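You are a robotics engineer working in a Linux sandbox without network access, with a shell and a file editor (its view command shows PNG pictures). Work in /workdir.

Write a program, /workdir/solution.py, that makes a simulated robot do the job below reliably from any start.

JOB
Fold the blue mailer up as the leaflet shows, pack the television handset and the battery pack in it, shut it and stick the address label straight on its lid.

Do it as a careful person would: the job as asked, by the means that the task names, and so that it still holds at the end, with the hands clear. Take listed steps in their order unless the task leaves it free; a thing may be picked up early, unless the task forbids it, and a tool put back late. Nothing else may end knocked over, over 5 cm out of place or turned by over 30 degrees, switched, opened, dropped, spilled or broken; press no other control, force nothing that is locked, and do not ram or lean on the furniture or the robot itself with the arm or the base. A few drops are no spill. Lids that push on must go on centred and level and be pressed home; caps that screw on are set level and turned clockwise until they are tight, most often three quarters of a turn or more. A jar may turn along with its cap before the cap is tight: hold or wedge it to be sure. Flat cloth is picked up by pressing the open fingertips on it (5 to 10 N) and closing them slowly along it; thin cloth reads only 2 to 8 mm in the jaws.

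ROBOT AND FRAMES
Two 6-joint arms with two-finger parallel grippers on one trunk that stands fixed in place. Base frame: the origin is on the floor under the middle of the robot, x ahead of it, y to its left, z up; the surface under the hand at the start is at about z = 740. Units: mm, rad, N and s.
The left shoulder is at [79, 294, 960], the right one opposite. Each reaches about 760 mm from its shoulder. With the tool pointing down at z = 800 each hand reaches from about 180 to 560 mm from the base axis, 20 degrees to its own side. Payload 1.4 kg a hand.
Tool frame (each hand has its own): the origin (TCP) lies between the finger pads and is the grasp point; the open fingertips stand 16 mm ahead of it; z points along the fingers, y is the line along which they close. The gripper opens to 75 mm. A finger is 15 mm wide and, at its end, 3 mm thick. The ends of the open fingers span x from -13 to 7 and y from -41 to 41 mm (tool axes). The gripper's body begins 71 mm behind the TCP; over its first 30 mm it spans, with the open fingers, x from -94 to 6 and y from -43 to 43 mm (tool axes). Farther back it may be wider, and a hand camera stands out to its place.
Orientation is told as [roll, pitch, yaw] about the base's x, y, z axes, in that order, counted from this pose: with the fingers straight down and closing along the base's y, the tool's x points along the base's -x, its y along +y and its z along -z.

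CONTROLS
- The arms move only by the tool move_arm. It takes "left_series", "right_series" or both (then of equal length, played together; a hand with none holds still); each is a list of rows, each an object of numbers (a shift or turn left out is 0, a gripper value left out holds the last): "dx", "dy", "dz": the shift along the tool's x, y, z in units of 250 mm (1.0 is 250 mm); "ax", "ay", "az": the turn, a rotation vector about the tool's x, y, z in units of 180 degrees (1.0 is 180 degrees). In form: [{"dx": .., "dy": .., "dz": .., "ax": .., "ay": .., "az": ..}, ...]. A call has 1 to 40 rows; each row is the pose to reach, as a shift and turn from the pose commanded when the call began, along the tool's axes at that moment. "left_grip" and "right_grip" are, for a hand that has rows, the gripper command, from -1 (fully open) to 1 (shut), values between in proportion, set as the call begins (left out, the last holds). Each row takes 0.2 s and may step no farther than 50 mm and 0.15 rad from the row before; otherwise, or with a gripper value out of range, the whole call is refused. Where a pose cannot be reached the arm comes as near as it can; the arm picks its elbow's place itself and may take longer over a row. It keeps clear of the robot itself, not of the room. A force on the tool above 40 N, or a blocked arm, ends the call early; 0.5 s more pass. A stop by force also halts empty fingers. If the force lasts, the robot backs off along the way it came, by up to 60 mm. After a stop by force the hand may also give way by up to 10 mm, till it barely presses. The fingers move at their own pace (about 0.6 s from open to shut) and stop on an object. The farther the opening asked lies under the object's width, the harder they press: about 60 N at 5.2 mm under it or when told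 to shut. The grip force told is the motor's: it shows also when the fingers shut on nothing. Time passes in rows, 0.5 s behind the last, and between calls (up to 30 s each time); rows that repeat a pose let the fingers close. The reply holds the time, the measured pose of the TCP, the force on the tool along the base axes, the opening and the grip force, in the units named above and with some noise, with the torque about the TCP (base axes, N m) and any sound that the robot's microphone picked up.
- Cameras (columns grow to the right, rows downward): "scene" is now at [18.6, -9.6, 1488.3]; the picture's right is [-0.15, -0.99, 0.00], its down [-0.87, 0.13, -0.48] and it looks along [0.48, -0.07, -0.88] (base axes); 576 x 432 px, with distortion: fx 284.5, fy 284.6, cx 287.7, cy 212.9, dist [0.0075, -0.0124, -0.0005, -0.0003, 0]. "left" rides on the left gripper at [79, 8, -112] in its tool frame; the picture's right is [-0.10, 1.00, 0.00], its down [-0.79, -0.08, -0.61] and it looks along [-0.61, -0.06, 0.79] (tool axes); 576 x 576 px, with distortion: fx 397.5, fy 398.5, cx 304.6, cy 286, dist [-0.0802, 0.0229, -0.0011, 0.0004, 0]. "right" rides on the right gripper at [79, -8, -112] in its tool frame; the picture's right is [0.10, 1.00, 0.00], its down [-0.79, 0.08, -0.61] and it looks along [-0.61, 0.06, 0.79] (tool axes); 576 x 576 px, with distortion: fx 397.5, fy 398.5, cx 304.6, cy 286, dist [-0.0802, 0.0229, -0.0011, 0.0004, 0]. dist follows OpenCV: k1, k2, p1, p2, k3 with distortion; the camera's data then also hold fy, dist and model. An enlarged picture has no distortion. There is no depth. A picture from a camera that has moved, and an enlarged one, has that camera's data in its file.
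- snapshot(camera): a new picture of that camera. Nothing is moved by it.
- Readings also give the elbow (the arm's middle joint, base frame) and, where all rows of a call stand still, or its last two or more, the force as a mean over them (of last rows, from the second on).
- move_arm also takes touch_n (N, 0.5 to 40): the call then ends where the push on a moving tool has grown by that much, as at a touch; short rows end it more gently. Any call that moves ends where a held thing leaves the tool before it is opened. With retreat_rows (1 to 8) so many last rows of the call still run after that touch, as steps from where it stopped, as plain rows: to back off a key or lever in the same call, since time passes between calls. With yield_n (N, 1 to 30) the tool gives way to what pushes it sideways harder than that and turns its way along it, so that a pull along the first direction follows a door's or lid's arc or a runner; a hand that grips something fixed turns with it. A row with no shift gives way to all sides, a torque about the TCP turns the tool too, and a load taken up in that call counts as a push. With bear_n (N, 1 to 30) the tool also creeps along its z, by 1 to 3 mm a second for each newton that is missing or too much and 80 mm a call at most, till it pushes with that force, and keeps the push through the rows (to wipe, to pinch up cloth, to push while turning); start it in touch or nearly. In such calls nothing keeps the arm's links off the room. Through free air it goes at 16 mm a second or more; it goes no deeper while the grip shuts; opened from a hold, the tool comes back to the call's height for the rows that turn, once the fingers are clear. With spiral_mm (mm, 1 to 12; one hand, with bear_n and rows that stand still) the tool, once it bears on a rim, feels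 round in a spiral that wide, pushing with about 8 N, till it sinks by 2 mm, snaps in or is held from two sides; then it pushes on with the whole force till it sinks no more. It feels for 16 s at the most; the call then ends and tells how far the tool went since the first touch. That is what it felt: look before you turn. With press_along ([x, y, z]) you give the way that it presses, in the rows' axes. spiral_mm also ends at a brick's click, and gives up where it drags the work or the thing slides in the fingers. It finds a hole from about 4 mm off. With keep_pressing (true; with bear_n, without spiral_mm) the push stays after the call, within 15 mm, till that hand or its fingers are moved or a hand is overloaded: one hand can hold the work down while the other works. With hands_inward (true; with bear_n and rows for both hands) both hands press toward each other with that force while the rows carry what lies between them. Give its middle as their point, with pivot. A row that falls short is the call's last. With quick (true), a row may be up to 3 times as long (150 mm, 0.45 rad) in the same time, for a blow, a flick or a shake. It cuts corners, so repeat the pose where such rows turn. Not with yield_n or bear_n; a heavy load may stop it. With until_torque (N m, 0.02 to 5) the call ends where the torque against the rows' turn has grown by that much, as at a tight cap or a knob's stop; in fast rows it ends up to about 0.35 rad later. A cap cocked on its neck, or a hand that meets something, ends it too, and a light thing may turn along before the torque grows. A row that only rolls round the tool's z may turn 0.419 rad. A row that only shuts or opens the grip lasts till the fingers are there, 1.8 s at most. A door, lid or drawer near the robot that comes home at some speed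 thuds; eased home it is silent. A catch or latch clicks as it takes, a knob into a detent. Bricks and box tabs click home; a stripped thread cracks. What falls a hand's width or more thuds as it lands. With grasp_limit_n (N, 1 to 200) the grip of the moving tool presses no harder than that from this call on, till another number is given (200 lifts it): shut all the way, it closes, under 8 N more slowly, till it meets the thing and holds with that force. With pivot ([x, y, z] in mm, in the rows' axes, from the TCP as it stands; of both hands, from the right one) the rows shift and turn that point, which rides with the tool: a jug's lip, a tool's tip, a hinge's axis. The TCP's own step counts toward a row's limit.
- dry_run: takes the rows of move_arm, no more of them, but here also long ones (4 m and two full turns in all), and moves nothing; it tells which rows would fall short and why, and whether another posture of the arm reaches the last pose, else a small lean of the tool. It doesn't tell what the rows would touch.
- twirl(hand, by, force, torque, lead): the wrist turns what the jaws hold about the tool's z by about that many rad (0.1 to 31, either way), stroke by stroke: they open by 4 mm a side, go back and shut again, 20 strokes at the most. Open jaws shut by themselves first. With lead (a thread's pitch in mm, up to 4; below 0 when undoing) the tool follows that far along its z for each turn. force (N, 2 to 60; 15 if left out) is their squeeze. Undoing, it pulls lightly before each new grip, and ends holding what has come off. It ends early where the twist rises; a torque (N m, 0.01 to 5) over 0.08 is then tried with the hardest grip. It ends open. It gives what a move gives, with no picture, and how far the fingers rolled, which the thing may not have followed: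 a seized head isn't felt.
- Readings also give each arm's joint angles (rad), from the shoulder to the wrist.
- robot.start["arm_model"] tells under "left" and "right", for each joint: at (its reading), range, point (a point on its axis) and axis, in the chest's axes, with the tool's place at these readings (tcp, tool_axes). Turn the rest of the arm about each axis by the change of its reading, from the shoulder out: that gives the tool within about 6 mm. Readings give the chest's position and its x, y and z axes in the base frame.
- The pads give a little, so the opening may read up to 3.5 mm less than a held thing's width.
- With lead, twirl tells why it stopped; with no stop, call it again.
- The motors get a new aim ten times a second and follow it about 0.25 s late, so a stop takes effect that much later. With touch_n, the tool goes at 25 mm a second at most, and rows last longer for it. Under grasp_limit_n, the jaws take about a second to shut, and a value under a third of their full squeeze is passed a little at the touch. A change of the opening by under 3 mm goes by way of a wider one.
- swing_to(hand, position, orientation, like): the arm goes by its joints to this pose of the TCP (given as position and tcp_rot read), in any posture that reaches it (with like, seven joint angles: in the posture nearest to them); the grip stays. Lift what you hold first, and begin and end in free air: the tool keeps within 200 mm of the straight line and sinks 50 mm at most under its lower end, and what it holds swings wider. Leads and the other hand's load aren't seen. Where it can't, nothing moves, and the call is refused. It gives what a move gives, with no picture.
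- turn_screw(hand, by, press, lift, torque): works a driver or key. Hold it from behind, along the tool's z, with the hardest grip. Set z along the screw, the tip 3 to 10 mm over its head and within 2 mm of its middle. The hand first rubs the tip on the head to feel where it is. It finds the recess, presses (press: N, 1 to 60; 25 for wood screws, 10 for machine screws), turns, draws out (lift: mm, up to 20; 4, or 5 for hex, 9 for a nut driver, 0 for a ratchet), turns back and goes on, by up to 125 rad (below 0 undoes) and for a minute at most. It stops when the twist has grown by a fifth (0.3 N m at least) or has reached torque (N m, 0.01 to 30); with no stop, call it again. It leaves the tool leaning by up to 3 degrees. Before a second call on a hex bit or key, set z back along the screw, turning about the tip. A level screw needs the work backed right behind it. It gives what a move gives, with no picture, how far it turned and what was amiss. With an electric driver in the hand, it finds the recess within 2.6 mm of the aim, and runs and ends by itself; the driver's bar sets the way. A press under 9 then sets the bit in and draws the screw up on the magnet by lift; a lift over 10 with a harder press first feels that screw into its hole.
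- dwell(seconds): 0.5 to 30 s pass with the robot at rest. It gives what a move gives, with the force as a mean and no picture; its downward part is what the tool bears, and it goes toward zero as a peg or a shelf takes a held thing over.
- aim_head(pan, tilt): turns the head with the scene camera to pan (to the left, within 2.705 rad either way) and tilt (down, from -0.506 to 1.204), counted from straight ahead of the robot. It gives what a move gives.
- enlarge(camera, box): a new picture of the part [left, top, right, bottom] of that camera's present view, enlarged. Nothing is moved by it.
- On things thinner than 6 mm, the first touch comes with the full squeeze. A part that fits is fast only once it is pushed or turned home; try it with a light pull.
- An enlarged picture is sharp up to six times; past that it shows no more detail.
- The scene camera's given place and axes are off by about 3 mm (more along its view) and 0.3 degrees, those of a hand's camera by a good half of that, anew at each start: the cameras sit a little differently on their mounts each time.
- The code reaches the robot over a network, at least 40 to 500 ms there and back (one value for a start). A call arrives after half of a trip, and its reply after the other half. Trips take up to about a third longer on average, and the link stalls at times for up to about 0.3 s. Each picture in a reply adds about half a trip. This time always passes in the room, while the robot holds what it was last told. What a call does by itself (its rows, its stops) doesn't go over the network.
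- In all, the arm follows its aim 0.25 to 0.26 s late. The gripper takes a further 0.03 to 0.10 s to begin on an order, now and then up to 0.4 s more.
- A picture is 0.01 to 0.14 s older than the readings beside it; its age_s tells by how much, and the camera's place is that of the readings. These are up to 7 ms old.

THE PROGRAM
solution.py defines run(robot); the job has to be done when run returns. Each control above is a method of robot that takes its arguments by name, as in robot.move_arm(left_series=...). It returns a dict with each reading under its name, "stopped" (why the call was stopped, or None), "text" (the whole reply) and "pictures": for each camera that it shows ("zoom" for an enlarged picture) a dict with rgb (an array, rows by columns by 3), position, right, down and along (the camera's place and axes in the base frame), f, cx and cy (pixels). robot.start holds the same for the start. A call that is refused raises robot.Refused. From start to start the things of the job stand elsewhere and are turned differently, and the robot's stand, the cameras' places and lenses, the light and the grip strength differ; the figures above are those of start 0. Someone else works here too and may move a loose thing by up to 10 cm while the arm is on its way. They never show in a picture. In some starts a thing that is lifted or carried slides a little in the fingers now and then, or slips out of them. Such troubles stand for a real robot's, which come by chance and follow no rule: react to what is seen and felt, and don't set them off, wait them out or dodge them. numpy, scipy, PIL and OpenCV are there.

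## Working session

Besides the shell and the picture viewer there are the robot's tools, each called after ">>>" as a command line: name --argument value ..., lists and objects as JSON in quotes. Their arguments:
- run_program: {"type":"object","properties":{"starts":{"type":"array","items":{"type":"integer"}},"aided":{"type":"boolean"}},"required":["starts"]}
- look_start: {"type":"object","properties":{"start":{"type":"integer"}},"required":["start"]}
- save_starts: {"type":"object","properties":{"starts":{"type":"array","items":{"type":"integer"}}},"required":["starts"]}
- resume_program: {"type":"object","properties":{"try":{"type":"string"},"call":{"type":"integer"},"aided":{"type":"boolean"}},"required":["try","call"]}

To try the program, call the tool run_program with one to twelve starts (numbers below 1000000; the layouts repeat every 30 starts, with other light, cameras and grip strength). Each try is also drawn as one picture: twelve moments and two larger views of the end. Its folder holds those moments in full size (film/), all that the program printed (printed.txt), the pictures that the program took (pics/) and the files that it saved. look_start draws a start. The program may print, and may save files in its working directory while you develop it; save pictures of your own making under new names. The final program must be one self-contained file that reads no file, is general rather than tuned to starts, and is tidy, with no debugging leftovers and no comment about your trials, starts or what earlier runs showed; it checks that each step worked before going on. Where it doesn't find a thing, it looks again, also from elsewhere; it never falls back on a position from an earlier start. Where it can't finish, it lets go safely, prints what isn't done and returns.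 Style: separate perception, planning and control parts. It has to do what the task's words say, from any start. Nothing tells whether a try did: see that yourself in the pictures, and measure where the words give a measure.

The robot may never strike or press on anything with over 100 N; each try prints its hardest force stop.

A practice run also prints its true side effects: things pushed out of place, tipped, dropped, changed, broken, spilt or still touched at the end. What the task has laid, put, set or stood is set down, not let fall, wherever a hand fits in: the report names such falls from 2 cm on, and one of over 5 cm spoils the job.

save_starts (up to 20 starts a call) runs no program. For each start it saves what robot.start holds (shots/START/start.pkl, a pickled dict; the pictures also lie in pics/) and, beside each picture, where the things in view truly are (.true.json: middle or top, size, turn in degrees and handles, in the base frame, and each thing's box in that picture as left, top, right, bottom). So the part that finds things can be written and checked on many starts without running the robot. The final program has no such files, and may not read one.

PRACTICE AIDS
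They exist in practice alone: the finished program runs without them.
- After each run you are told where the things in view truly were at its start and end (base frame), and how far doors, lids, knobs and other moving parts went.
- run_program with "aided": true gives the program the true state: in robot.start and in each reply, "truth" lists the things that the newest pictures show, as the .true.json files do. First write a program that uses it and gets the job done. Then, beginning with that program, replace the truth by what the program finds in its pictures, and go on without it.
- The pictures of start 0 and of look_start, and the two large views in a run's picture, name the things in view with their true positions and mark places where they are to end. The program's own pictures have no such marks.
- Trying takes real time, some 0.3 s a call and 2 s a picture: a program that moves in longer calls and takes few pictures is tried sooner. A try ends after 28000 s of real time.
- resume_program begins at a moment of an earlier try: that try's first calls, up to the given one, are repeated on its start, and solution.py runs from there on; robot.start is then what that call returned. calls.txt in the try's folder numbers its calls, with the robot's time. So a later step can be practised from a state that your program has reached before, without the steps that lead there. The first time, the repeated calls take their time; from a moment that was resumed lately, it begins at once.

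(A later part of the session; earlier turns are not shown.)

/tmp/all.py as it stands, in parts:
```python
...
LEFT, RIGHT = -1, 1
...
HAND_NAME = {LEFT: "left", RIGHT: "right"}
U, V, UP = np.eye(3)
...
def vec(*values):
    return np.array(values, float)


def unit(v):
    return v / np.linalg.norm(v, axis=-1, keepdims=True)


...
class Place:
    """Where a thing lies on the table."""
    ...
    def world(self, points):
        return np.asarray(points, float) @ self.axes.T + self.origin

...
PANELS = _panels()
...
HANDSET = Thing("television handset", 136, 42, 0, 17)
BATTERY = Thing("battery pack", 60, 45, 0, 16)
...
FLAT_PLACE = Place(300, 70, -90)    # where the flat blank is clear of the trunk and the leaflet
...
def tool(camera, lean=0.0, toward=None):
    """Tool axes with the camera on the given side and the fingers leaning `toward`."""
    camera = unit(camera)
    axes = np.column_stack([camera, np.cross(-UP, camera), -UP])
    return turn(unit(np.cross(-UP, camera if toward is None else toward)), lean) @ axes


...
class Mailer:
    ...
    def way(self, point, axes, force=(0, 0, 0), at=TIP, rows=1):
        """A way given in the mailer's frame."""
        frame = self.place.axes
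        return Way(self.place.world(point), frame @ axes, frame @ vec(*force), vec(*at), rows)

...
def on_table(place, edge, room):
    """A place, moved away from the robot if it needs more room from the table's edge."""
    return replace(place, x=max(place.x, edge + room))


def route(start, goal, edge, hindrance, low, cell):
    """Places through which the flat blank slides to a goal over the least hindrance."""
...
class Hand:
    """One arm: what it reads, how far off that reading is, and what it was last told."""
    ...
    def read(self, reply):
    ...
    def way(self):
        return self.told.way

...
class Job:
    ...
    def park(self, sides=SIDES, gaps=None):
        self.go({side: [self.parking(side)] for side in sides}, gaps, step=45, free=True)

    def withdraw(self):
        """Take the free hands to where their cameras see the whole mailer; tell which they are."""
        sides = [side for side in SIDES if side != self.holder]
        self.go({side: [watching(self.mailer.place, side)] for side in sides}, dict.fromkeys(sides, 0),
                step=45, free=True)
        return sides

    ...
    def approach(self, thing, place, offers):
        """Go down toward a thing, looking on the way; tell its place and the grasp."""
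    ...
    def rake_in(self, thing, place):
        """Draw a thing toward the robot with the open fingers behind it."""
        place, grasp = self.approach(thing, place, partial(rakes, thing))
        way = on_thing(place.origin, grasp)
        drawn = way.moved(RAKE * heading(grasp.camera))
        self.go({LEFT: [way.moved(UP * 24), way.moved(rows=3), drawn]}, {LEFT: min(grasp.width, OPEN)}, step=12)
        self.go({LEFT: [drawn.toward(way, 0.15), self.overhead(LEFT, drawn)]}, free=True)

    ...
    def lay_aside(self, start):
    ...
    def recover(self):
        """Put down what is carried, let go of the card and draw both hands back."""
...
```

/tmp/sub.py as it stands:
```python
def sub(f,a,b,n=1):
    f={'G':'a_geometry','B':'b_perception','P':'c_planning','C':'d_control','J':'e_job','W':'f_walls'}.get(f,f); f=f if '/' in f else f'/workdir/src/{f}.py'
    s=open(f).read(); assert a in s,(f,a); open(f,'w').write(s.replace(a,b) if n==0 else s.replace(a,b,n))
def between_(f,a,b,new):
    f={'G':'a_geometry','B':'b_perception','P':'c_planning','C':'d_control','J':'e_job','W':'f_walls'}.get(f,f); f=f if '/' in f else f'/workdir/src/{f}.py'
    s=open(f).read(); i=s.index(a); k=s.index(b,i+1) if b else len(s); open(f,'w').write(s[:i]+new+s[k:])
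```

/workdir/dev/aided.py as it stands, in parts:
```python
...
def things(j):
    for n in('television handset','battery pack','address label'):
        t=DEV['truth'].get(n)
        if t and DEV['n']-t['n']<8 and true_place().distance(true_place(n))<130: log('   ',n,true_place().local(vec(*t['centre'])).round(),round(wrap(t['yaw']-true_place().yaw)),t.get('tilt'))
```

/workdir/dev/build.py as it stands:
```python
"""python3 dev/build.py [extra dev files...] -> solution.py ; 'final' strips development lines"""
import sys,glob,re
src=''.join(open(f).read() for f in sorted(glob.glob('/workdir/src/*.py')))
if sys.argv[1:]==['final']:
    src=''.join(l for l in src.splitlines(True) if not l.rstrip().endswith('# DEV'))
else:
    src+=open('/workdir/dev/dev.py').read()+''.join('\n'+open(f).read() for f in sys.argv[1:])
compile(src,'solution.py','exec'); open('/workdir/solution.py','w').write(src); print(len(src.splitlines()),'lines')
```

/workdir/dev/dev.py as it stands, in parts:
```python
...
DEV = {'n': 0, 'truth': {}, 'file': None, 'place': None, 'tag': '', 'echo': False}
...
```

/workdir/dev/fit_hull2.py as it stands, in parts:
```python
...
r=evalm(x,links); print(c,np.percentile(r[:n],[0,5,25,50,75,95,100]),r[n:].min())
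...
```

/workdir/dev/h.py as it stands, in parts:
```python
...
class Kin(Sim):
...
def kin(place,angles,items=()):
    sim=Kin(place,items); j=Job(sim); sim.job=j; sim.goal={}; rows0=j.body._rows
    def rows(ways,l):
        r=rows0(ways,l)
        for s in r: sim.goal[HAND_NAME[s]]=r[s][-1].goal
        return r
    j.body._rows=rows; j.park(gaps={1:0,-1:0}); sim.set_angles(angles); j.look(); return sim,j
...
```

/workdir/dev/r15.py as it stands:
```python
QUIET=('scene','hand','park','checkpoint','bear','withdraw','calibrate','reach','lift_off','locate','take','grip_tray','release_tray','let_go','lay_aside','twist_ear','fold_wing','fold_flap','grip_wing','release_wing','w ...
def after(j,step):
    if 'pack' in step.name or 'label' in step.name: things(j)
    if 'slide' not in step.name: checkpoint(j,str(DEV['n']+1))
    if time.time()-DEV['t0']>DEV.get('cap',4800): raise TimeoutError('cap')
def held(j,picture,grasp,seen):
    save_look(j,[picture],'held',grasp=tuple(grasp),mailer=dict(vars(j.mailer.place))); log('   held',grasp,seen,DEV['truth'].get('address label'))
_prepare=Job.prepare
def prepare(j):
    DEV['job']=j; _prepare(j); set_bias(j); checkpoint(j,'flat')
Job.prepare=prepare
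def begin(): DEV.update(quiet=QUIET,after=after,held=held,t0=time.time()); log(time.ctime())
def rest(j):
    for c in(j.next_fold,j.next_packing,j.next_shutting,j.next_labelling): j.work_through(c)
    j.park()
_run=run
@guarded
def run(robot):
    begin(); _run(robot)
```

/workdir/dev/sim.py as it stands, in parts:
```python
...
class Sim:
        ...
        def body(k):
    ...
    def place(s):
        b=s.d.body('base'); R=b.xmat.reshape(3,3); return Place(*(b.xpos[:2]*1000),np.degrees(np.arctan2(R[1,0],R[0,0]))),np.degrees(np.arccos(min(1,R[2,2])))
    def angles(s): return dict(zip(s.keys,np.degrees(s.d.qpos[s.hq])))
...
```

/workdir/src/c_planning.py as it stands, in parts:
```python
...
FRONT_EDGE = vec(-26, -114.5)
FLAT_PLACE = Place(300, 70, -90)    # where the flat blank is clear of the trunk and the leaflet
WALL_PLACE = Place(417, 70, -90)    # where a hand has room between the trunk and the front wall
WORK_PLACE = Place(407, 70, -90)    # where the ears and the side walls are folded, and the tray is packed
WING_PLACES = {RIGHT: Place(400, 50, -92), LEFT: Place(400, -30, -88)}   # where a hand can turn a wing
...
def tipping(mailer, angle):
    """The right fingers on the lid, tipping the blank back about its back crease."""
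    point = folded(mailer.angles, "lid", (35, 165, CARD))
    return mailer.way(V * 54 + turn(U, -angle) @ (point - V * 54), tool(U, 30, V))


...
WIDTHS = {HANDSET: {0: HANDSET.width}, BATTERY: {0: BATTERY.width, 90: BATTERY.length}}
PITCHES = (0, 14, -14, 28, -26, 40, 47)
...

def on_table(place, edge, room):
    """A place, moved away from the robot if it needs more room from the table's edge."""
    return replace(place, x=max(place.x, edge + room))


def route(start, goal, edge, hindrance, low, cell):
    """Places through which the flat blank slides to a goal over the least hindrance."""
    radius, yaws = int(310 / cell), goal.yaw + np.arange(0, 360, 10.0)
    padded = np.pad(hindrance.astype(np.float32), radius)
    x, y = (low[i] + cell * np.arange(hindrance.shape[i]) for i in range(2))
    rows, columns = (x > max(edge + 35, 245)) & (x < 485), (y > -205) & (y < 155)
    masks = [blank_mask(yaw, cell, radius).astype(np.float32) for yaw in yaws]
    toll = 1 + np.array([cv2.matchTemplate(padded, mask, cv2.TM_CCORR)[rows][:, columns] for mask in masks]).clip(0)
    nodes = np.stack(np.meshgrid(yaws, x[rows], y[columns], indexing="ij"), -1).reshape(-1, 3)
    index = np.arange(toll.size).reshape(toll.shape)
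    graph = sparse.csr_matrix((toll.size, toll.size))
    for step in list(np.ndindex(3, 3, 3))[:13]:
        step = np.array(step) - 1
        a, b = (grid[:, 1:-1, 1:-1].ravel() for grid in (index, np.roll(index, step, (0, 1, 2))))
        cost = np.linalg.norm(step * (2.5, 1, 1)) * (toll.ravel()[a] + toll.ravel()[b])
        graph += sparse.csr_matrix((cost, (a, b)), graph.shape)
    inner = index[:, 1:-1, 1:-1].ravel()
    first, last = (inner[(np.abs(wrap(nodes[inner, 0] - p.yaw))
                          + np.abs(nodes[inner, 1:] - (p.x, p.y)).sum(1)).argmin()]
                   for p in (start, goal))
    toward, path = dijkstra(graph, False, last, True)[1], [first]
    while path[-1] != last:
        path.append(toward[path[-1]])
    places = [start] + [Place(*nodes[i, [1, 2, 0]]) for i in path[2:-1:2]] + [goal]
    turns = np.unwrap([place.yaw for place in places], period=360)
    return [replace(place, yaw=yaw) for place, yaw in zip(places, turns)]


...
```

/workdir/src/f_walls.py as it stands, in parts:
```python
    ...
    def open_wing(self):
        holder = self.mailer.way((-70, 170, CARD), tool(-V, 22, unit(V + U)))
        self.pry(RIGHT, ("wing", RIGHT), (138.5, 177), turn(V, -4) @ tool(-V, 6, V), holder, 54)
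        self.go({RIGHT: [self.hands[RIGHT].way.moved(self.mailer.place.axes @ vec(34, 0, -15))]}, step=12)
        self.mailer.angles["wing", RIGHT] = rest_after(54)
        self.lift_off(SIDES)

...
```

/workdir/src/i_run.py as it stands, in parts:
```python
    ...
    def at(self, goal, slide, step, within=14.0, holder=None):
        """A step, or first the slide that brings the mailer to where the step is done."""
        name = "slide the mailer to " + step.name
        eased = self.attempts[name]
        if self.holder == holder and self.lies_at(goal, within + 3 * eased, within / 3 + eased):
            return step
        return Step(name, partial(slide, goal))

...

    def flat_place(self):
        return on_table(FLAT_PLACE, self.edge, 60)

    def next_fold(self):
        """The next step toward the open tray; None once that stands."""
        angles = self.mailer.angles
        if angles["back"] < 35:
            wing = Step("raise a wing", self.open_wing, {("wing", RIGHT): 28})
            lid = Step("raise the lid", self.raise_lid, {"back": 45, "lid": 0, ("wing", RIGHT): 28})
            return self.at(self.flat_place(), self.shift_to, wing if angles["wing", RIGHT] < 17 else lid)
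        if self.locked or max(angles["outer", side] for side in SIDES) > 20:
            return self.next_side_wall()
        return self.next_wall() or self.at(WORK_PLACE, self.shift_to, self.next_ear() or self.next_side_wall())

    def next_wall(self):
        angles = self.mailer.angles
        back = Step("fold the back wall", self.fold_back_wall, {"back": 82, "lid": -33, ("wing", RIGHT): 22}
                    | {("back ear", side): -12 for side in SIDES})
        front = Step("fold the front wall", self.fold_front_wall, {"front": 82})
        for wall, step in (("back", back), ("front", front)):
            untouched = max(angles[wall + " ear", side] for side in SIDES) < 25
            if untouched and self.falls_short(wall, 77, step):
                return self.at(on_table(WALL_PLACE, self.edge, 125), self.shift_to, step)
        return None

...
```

```bash
cd /workdir; cat > /tmp/b7.py <<'E'
exec(open('/workdir/dev/ld.py').read())
import sys
os.chdir('/tmp')
near={}
_cr=check_rows
def check_rows(body,rows):
    _cr(body,rows); f=sys._getframe(2)
    while f.f_code.co_name in('go','insist','reach','bear','lift_off','<lambda>'): f=f.f_back
    if f.f_code.co_name in('park','withdraw'): return
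    for s in rows:
        h=body.hands[s]; Q=np.array([r.goal for r in rows[s]]); k=HAND_NAME[s][0]
        near[k+'elb']=min(near.get(k+'elb',99),round(np.degrees(Q[:,2].min())))
        m=np.degrees(np.minimum(Q-h.arm.low,h.arm.high-Q))[:,[0,1,3,4,5]].min(); near[k+'lim']=min(near.get(k+'lim',99),round(m))
def log(*a):
    if str(a[0]).strip()=='NEAR':
        for k,v in a[1].items(): near[k]=min(near.get(k,99),v[0])
Hand.push=lambda s:s.way.force*3
sim,j=kin(FLAT_PLACE,{}); DEV['job']=j
def trial(name,P,A):
    j.mailer=Mailer(Place(*P),{**dict.fromkeys(PANELS,0.0),**A})
    for h in j.hands.values(): h.sag=np.zeros(6)
    j.park(); j.withdraw(); near.clear()
    try: getattr(j,name)(); r=''
    except Setback as e: r='FAIL '+str(e)[4:]
    return r+' '+' '.join(f'{k}={v}' for k,v in near.items())
if sys.argv[1]=='a':
    for P in [(300,70,-90),(320,70,-90),(332,70,-90),(320,50,-95),(355,20,-90),(355,70,-105),(370,20,-90),(370,70,-105),(370,70,-115),(370,40,-105),(370,40,-112),(382,40,-112),(370,20,-100)]:
        print(P,trial('open_wing',P,{}),'|',trial('raise_lid',P,{('wing',1):28}),flush=True)
else:
    for P in [(417,70,-90),(429,70,-90),(430,40,-90),(430,20,-90),(430,0,-90),(442,20,-90),(430,40,-97),(430,20,-97),(442,20,-97),(430,40,-104)]:
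        print(P,trial('fold_back_wall',P,{'back':45,('wing',1):28}),'|',trial('fold_front_wall',P,{'back':82,'lid':-33,('wing',1):22}),flush=True)
E
(python3 /tmp/b7.py a > /tmp/o1.txt 2>&1 &) ; python3 /tmp/b7.py b; sleep 15; cat /tmp/o1.txt
```

```text
(417, 70, -90)  relb=85 rlim=18 lelb=97 llim=25 |  relb=34 rlim=36 lelb=99 llim=27 arms=-4
(429, 70, -90)  relb=80 rlim=20 lelb=94 llim=24 | FAIL right hand does not reach [562.  35. 814.] relb=53 rlim=34 lelb=96 llim=26
(430, 40, -90)  relb=80 rlim=21 lelb=96 llim=29 |  relb=45 rlim=36 lelb=99 llim=30 arms=-4
(430, 20, -90)  relb=79 rlim=20 lelb=98 llim=32 |  relb=55 rlim=32 lelb=99 llim=33 arms=-4
(430, 0, -90)  relb=78 rlim=18 lelb=96 llim=35 |  relb=62 rlim=28 lelb=99 llim=36 arms=-2
(442, 20, -90)  relb=75 rlim=20 lelb=98 llim=32 |  relb=49 rlim=32 lelb=99 llim=33 arms=-5
(430, 40, -97)  relb=95 rlim=12 lelb=96 llim=28 |  relb=45 rlim=36 lelb=99 llim=30 arms=-1
(430, 20, -97)  relb=95 rlim=13 lelb=98 llim=31 |  relb=55 rlim=32 lelb=99 llim=33 arms=-3
(442, 20, -97)  relb=91 rlim=15 lelb=97 llim=31 |  relb=48 rlim=32 lelb=99 llim=33 arms=-2
(430, 40, -104)  relb=99 rlim=4 lelb=96 llim=28 |  relb=45 rlim=35 lelb=98 llim=29 arms=5
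(300, 70, -90)  relb=45 rlim=20 lelb=96 llim=33 |  relb=54 rlim=19 lelb=99 llim=29
(320, 70, -90)  relb=25 rlim=12 lelb=89 llim=33 |  relb=38 rlim=20 lelb=99 llim=29
(332, 70, -90) FAIL right hand does not reach [509. -59. 770.] right joint=5 relb=21 rlim=6 lelb=85 llim=33 | FAIL right hand does not reach [510. -48. 743.] relb=44 rlim=15 lelb=99 llim=29
(320, 50, -95)  relb=52 rlim=22 lelb=82 llim=36 |  relb=61 rlim=17 lelb=99 llim=32
(355, 20, -90) FAIL right hand does not reach [ 532. -108.  773.] right joint=5 relb=20 rlim=6 lelb=71 llim=40 | FAIL right hand does not reach [ 519. -138.  772.] right joint=5 relb=20 rlim=0 lelb=99 llim=37
(355, 70, -105)  relb=48 rlim=20 lelb=56 llim=31 |  relb=72 rlim=11 lelb=99 llim=28
(370, 20, -90) FAIL right hand does not reach [ 546. -128.  815.]  | FAIL right hand does not reach [ 523. -142.  850.] 
(370, 70, -105)  relb=36 rlim=16 lelb=47 llim=30 |  relb=65 rlim=13 lelb=99 llim=27
(370, 70, -115)  left joint=5 relb=62 rlim=25 lelb=20 llim=15 |  relb=91 rlim=6 lelb=99 llim=26
(370, 40, -105)  relb=47 rlim=20 lelb=39 llim=29 |  relb=65 rlim=14 lelb=99 llim=32
(370, 40, -112) FAIL left hand does not reach [554.  41. 792.] left joint=4 relb=62 rlim=25 lelb=20 llim=13 |  relb=84 rlim=7 lelb=99 llim=32
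(382, 40, -112) FAIL left hand does not reach [566.  41. 815.]  |  relb=79 rlim=9 lelb=99 llim=31
(370, 20, -100)  relb=38 rlim=18 lelb=45 llim=33 |  relb=47 rlim=20 lelb=99 llim=35
```

```bash
cd /workdir; cat > /tmp/ed3.py <<'E'
exec(open('/workdir/dev/sub.py').read())
R='/workdir/src/i_run.py'
sub(P,'''FLAT_PLACE = Place(300, 70, -90)    # where the flat blank is clear of the trunk and the leaflet
WALL_PLACE = Place(417, 70, -90)    # where a hand has room between the trunk and the front wall
''','''EDGES = (250, 310)          # a near and a far table's edge; the pairs of places are for these two
FLAT_PLACES = (Place(300, 70, -90), Place(362, 55, -106))   # where the flat blank is clear of trunk and leaflet
WALL_PLACES = (Place(417, 66, -90), Place(431, 35, -90))    # where a hand has room before the front wall
''')
between_(P,"def on_table(","def route(",'''def on_table(places, edge):
    """The place that suits the table's edge, given those for a near and for a far one."""
    near, far = (vec(place.x, place.y, place.yaw) for place in places)
    return Place(*near + (far - near) * max((edge - EDGES[0]) / np.ptp(EDGES), 0))


''')
sub(R,'''    def flat_place(self):
        return on_table(FLAT_PLACE, self.edge, 60)

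''','')
sub(R,'''            return self.at(self.flat_place(), self.shift_to, wing if angles["wing", RIGHT] < 17 else lid)''','''            return self.at(on_table(FLAT_PLACES, self.edge), self.shift_to, wing if angles["wing", RIGHT] < 17 else lid)''')
sub(R,"on_table(WALL_PLACE, self.edge, 125)","on_table(WALL_PLACES, self.edge)")
sub(R,"self.flat_place()","on_table(FLAT_PLACES, self.edge)")
sub(P,"tool(U, 30, V))","tool(U, 37, V))")
sub(W,"tool(-V, 22, unit(V + U))","tool(-V, 29, unit(V + U))")
E
python3 /tmp/ed3.py; grep -n "FLAT_PLACE\b\|WALL_PLACE\b" src/*.py dev/*.py /tmp/s2.py | head; python3 dev/build.py dev/aided.py dev/r15.py
sed -i 's/kin(FLAT_PLACE,/kin(FLAT_PLACES[0],/; s/for P in \[(300,70,-90).*/for P in [(300,70,-90),(314,70,-86),(322,67,-93),(320,70,-89),(362,55,-106),(374,55,-106),(366,55,-102),(366,55,-110),(366,67,-106),(366,43,-106),(372,60,-103)]:/; s/for P in \[(417,70,-90).*/for P in [(417,66,-90),(430,70,-90),(431,35,-90),(445,40,-90),(440,40,-86),(440,40,-94),(405,66,-90)]:/' /tmp/b7.py
(python3 /tmp/b7.py a > /tmp/o1.txt 2>&1 &) ; python3 /tmp/b7.py b; sleep 15; cat /tmp/o1.txt
```

```text
dev/r16.py:23:    j.persist(partial(j.survey, first_stations)); j.persist(j.clear_table); j.persist(partial(j.square_up, FLAT_PLACE)); j.persist(partial(j.survey, working_stations)); set_bias(j)
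/tmp/s2.py:4:EDGE=float(sys.argv[1]) if len(sys.argv)>1 else 200; sim,j=kin(on_table(FLAT_PLACE,EDGE,60),{}); j.edge=EDGE; DEV['job']=j; j.take_stock=lambda p:0
2831 lines
(417, 66, -90)  relb=85 rlim=18 lelb=98 llim=26 |  relb=55 rlim=39 lelb=99 llim=27 arms=-5
(430, 70, -90)  relb=80 rlim=21 lelb=93 llim=24 |  relb=46 rlim=36 lelb=95 llim=25 arms=-4
(431, 35, -90)  relb=80 rlim=21 lelb=97 llim=30 |  relb=62 rlim=35 lelb=99 llim=31 arms=-5
(445, 40, -90)  relb=74 rlim=21 lelb=96 llim=29 |  relb=54 rlim=35 lelb=98 llim=30 arms=-6
(440, 40, -86)  relb=64 rlim=19 lelb=96 llim=29 |  relb=57 rlim=33 lelb=99 llim=30 arms=-2
(440, 40, -94)  relb=86 rlim=18 lelb=96 llim=29 |  relb=55 rlim=36 lelb=98 llim=30 arms=-4
(405, 66, -90)  relb=89 rlim=16 lelb=99 llim=27 |  left trunk=0 relb=59 rlim=41 lelb=99 llim=28 arms=-4
(300, 70, -90)  relb=45 rlim=20 lelb=99 llim=33 |  relb=54 rlim=19 lelb=99 llim=29
(314, 70, -86) FAIL right hand does not reach [499. -43. 775.] relb=25 rlim=9 lelb=99 llim=33 | FAIL right hand does not reach [502. -73. 752.] relb=39 rlim=11 lelb=99 llim=29
(322, 67, -93)  relb=39 rlim=18 lelb=95 llim=33 |  relb=51 rlim=19 lelb=99 llim=29
(320, 70, -89) FAIL right hand does not reach [499. -45. 782.] relb=34 rlim=13 lelb=99 llim=33 |  relb=31 rlim=17 lelb=99 llim=29
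(362, 55, -106)  relb=51 rlim=21 lelb=62 llim=34 |  relb=72 rlim=11 lelb=99 llim=30
(374, 55, -106)  relb=42 rlim=19 lelb=56 llim=33 |  relb=66 rlim=13 lelb=99 llim=29
(366, 55, -102)  relb=35 rlim=16 lelb=66 llim=33 |  relb=57 rlim=16 lelb=99 llim=30
(366, 55, -110)  relb=57 rlim=23 lelb=54 llim=33 |  relb=81 rlim=8 lelb=99 llim=29
(366, 67, -106)  relb=44 rlim=19 lelb=62 llim=31 |  relb=70 rlim=12 lelb=99 llim=28
(366, 43, -106)  relb=51 rlim=22 lelb=59 llim=35 |  relb=70 rlim=12 lelb=99 llim=32
(372, 60, -103)  relb=30 rlim=13 lelb=62 llim=32 |  relb=57 rlim=16 lelb=99 llim=29
```

```bash
cd /workdir; sed -i 's/FLAT_PLACES = (Place(300, 70, -90)/FLAT_PLACES = (Place(300, 67, -93)/' src/c_planning.py; sed -i 's/on_table(FLAT_PLACE,EDGE,60)/on_table(FLAT_PLACES,EDGE)/' /tmp/s2.py; python3 dev/build.py dev/aided.py dev/r15.py; (python3 /tmp/s2.py 312 > /tmp/o1.txt 2>&1 &); python3 /tmp/s2.py 200 2>&1 | head -8; sleep 5; head -8 /tmp/o1.txt; grep -c '!!!' /tmp/o1.txt
cat > /tmp/b8.py <<'E'
exec(open('/workdir/dev/ld.py').read())
os.chdir('/tmp')
sim,j=kin(Place(355,-85,-69),{}); DEV['job']=j; j.edge=246; DEV['quiet']=()
j.eyes.hand=lambda s:None; find_thing=lambda p,t,n=None:n
j.rake_in(HANDSET,Place(599,244,268))
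j.things={HANDSET:Place(629,204,165),BATTERY:Place(552,300,132)}; j.edge=308
p,g=j.approach(HANDSET,j.things[HANDSET],partial(grasps,WIDTHS[HANDSET],PITCHES)); j.carried=HANDSET,g; print(g)
j.lay_aside(p.world(UP*42)); print(j.things); j.recover()
E
python3 /tmp/b8.py | cut -c1-150
```

```text
2831 lines
--- raise a wing   {'withdraw': 409}
--- raise the lid   {'withdraw': 409}
--- slide the mailer to fold the back wall   {'withdraw': 406}
--- fold the back wall   {'withdraw': 406}
--- fold the front wall  {'arms': -5} {'withdraw': 406}
--- slide the mailer to free the left back ear   {'withdraw': 410}
--- free the left back ear   {'hold_for_ears': 410, 'nudge_back_ear': 408, 'withdraw': 410}
--- fold the left ears   {'hold_for_ears': 410, 'withdraw': 410}
--- raise a wing   {'right elbow pry': 49}
--- raise the lid   
--- slide the mailer to fold the back wall   
--- fold the back wall   
--- fold the front wall  {'arms': -5} 
--- slide the mailer to free the left back ear   {'withdraw': 410}
--- free the left back ear   {'hold_for_ears': 410, 'nudge_back_ear': 408, 'withdraw': 410}
--- fold the left ears   {'hold_for_ears': 410, 'withdraw': 410}
0
[3] approach<rake_in t=0 |l[-218  365  118] P[ 0.  0. -0.] g75 box(355,-85,-69,t0)
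[4] approach<rake_in t=0 |l[-200  391   45] P[ 0.  0. -0.] g75
[5] rake_in<<module> t=0 |l[-236  308    6] P[ 0.  0. -0.] g75
[6] rake_in<<module> t=0 |l[-252  285  113] P[ 0.  0. -0.] g75
[7] approach<<module> t=0 |l[-191  335  118] P[ 0.  0. -0.] g75
[8] approach<<module> t=0 |l[-172  360   45] P[ 0.  0. -0.] g75
Grasp(camera=165, pitch=28, width=42, beyond=0.0)
[9] lay_aside<<module> t=0 |l[-422  192    6] P[-0. -0. -3.] g75
[10] let_go<lay_aside t=0
[11] let_go<lay_aside t=0 |l[-436  155   81] P[ 0.  0. -0.] g75
{Thing(name='television handset', length=136, width=42, bottom=0, top=17): Place(x=np.float64(383.0), y=np.float64(378.0), yaw=180), Thing(name='batte
[12] insist<recover t=0
[13] insist<recover t=0
[14] insist<recover t=0 |l[-444  135  130] P[-0. -0.  0.] g75
```

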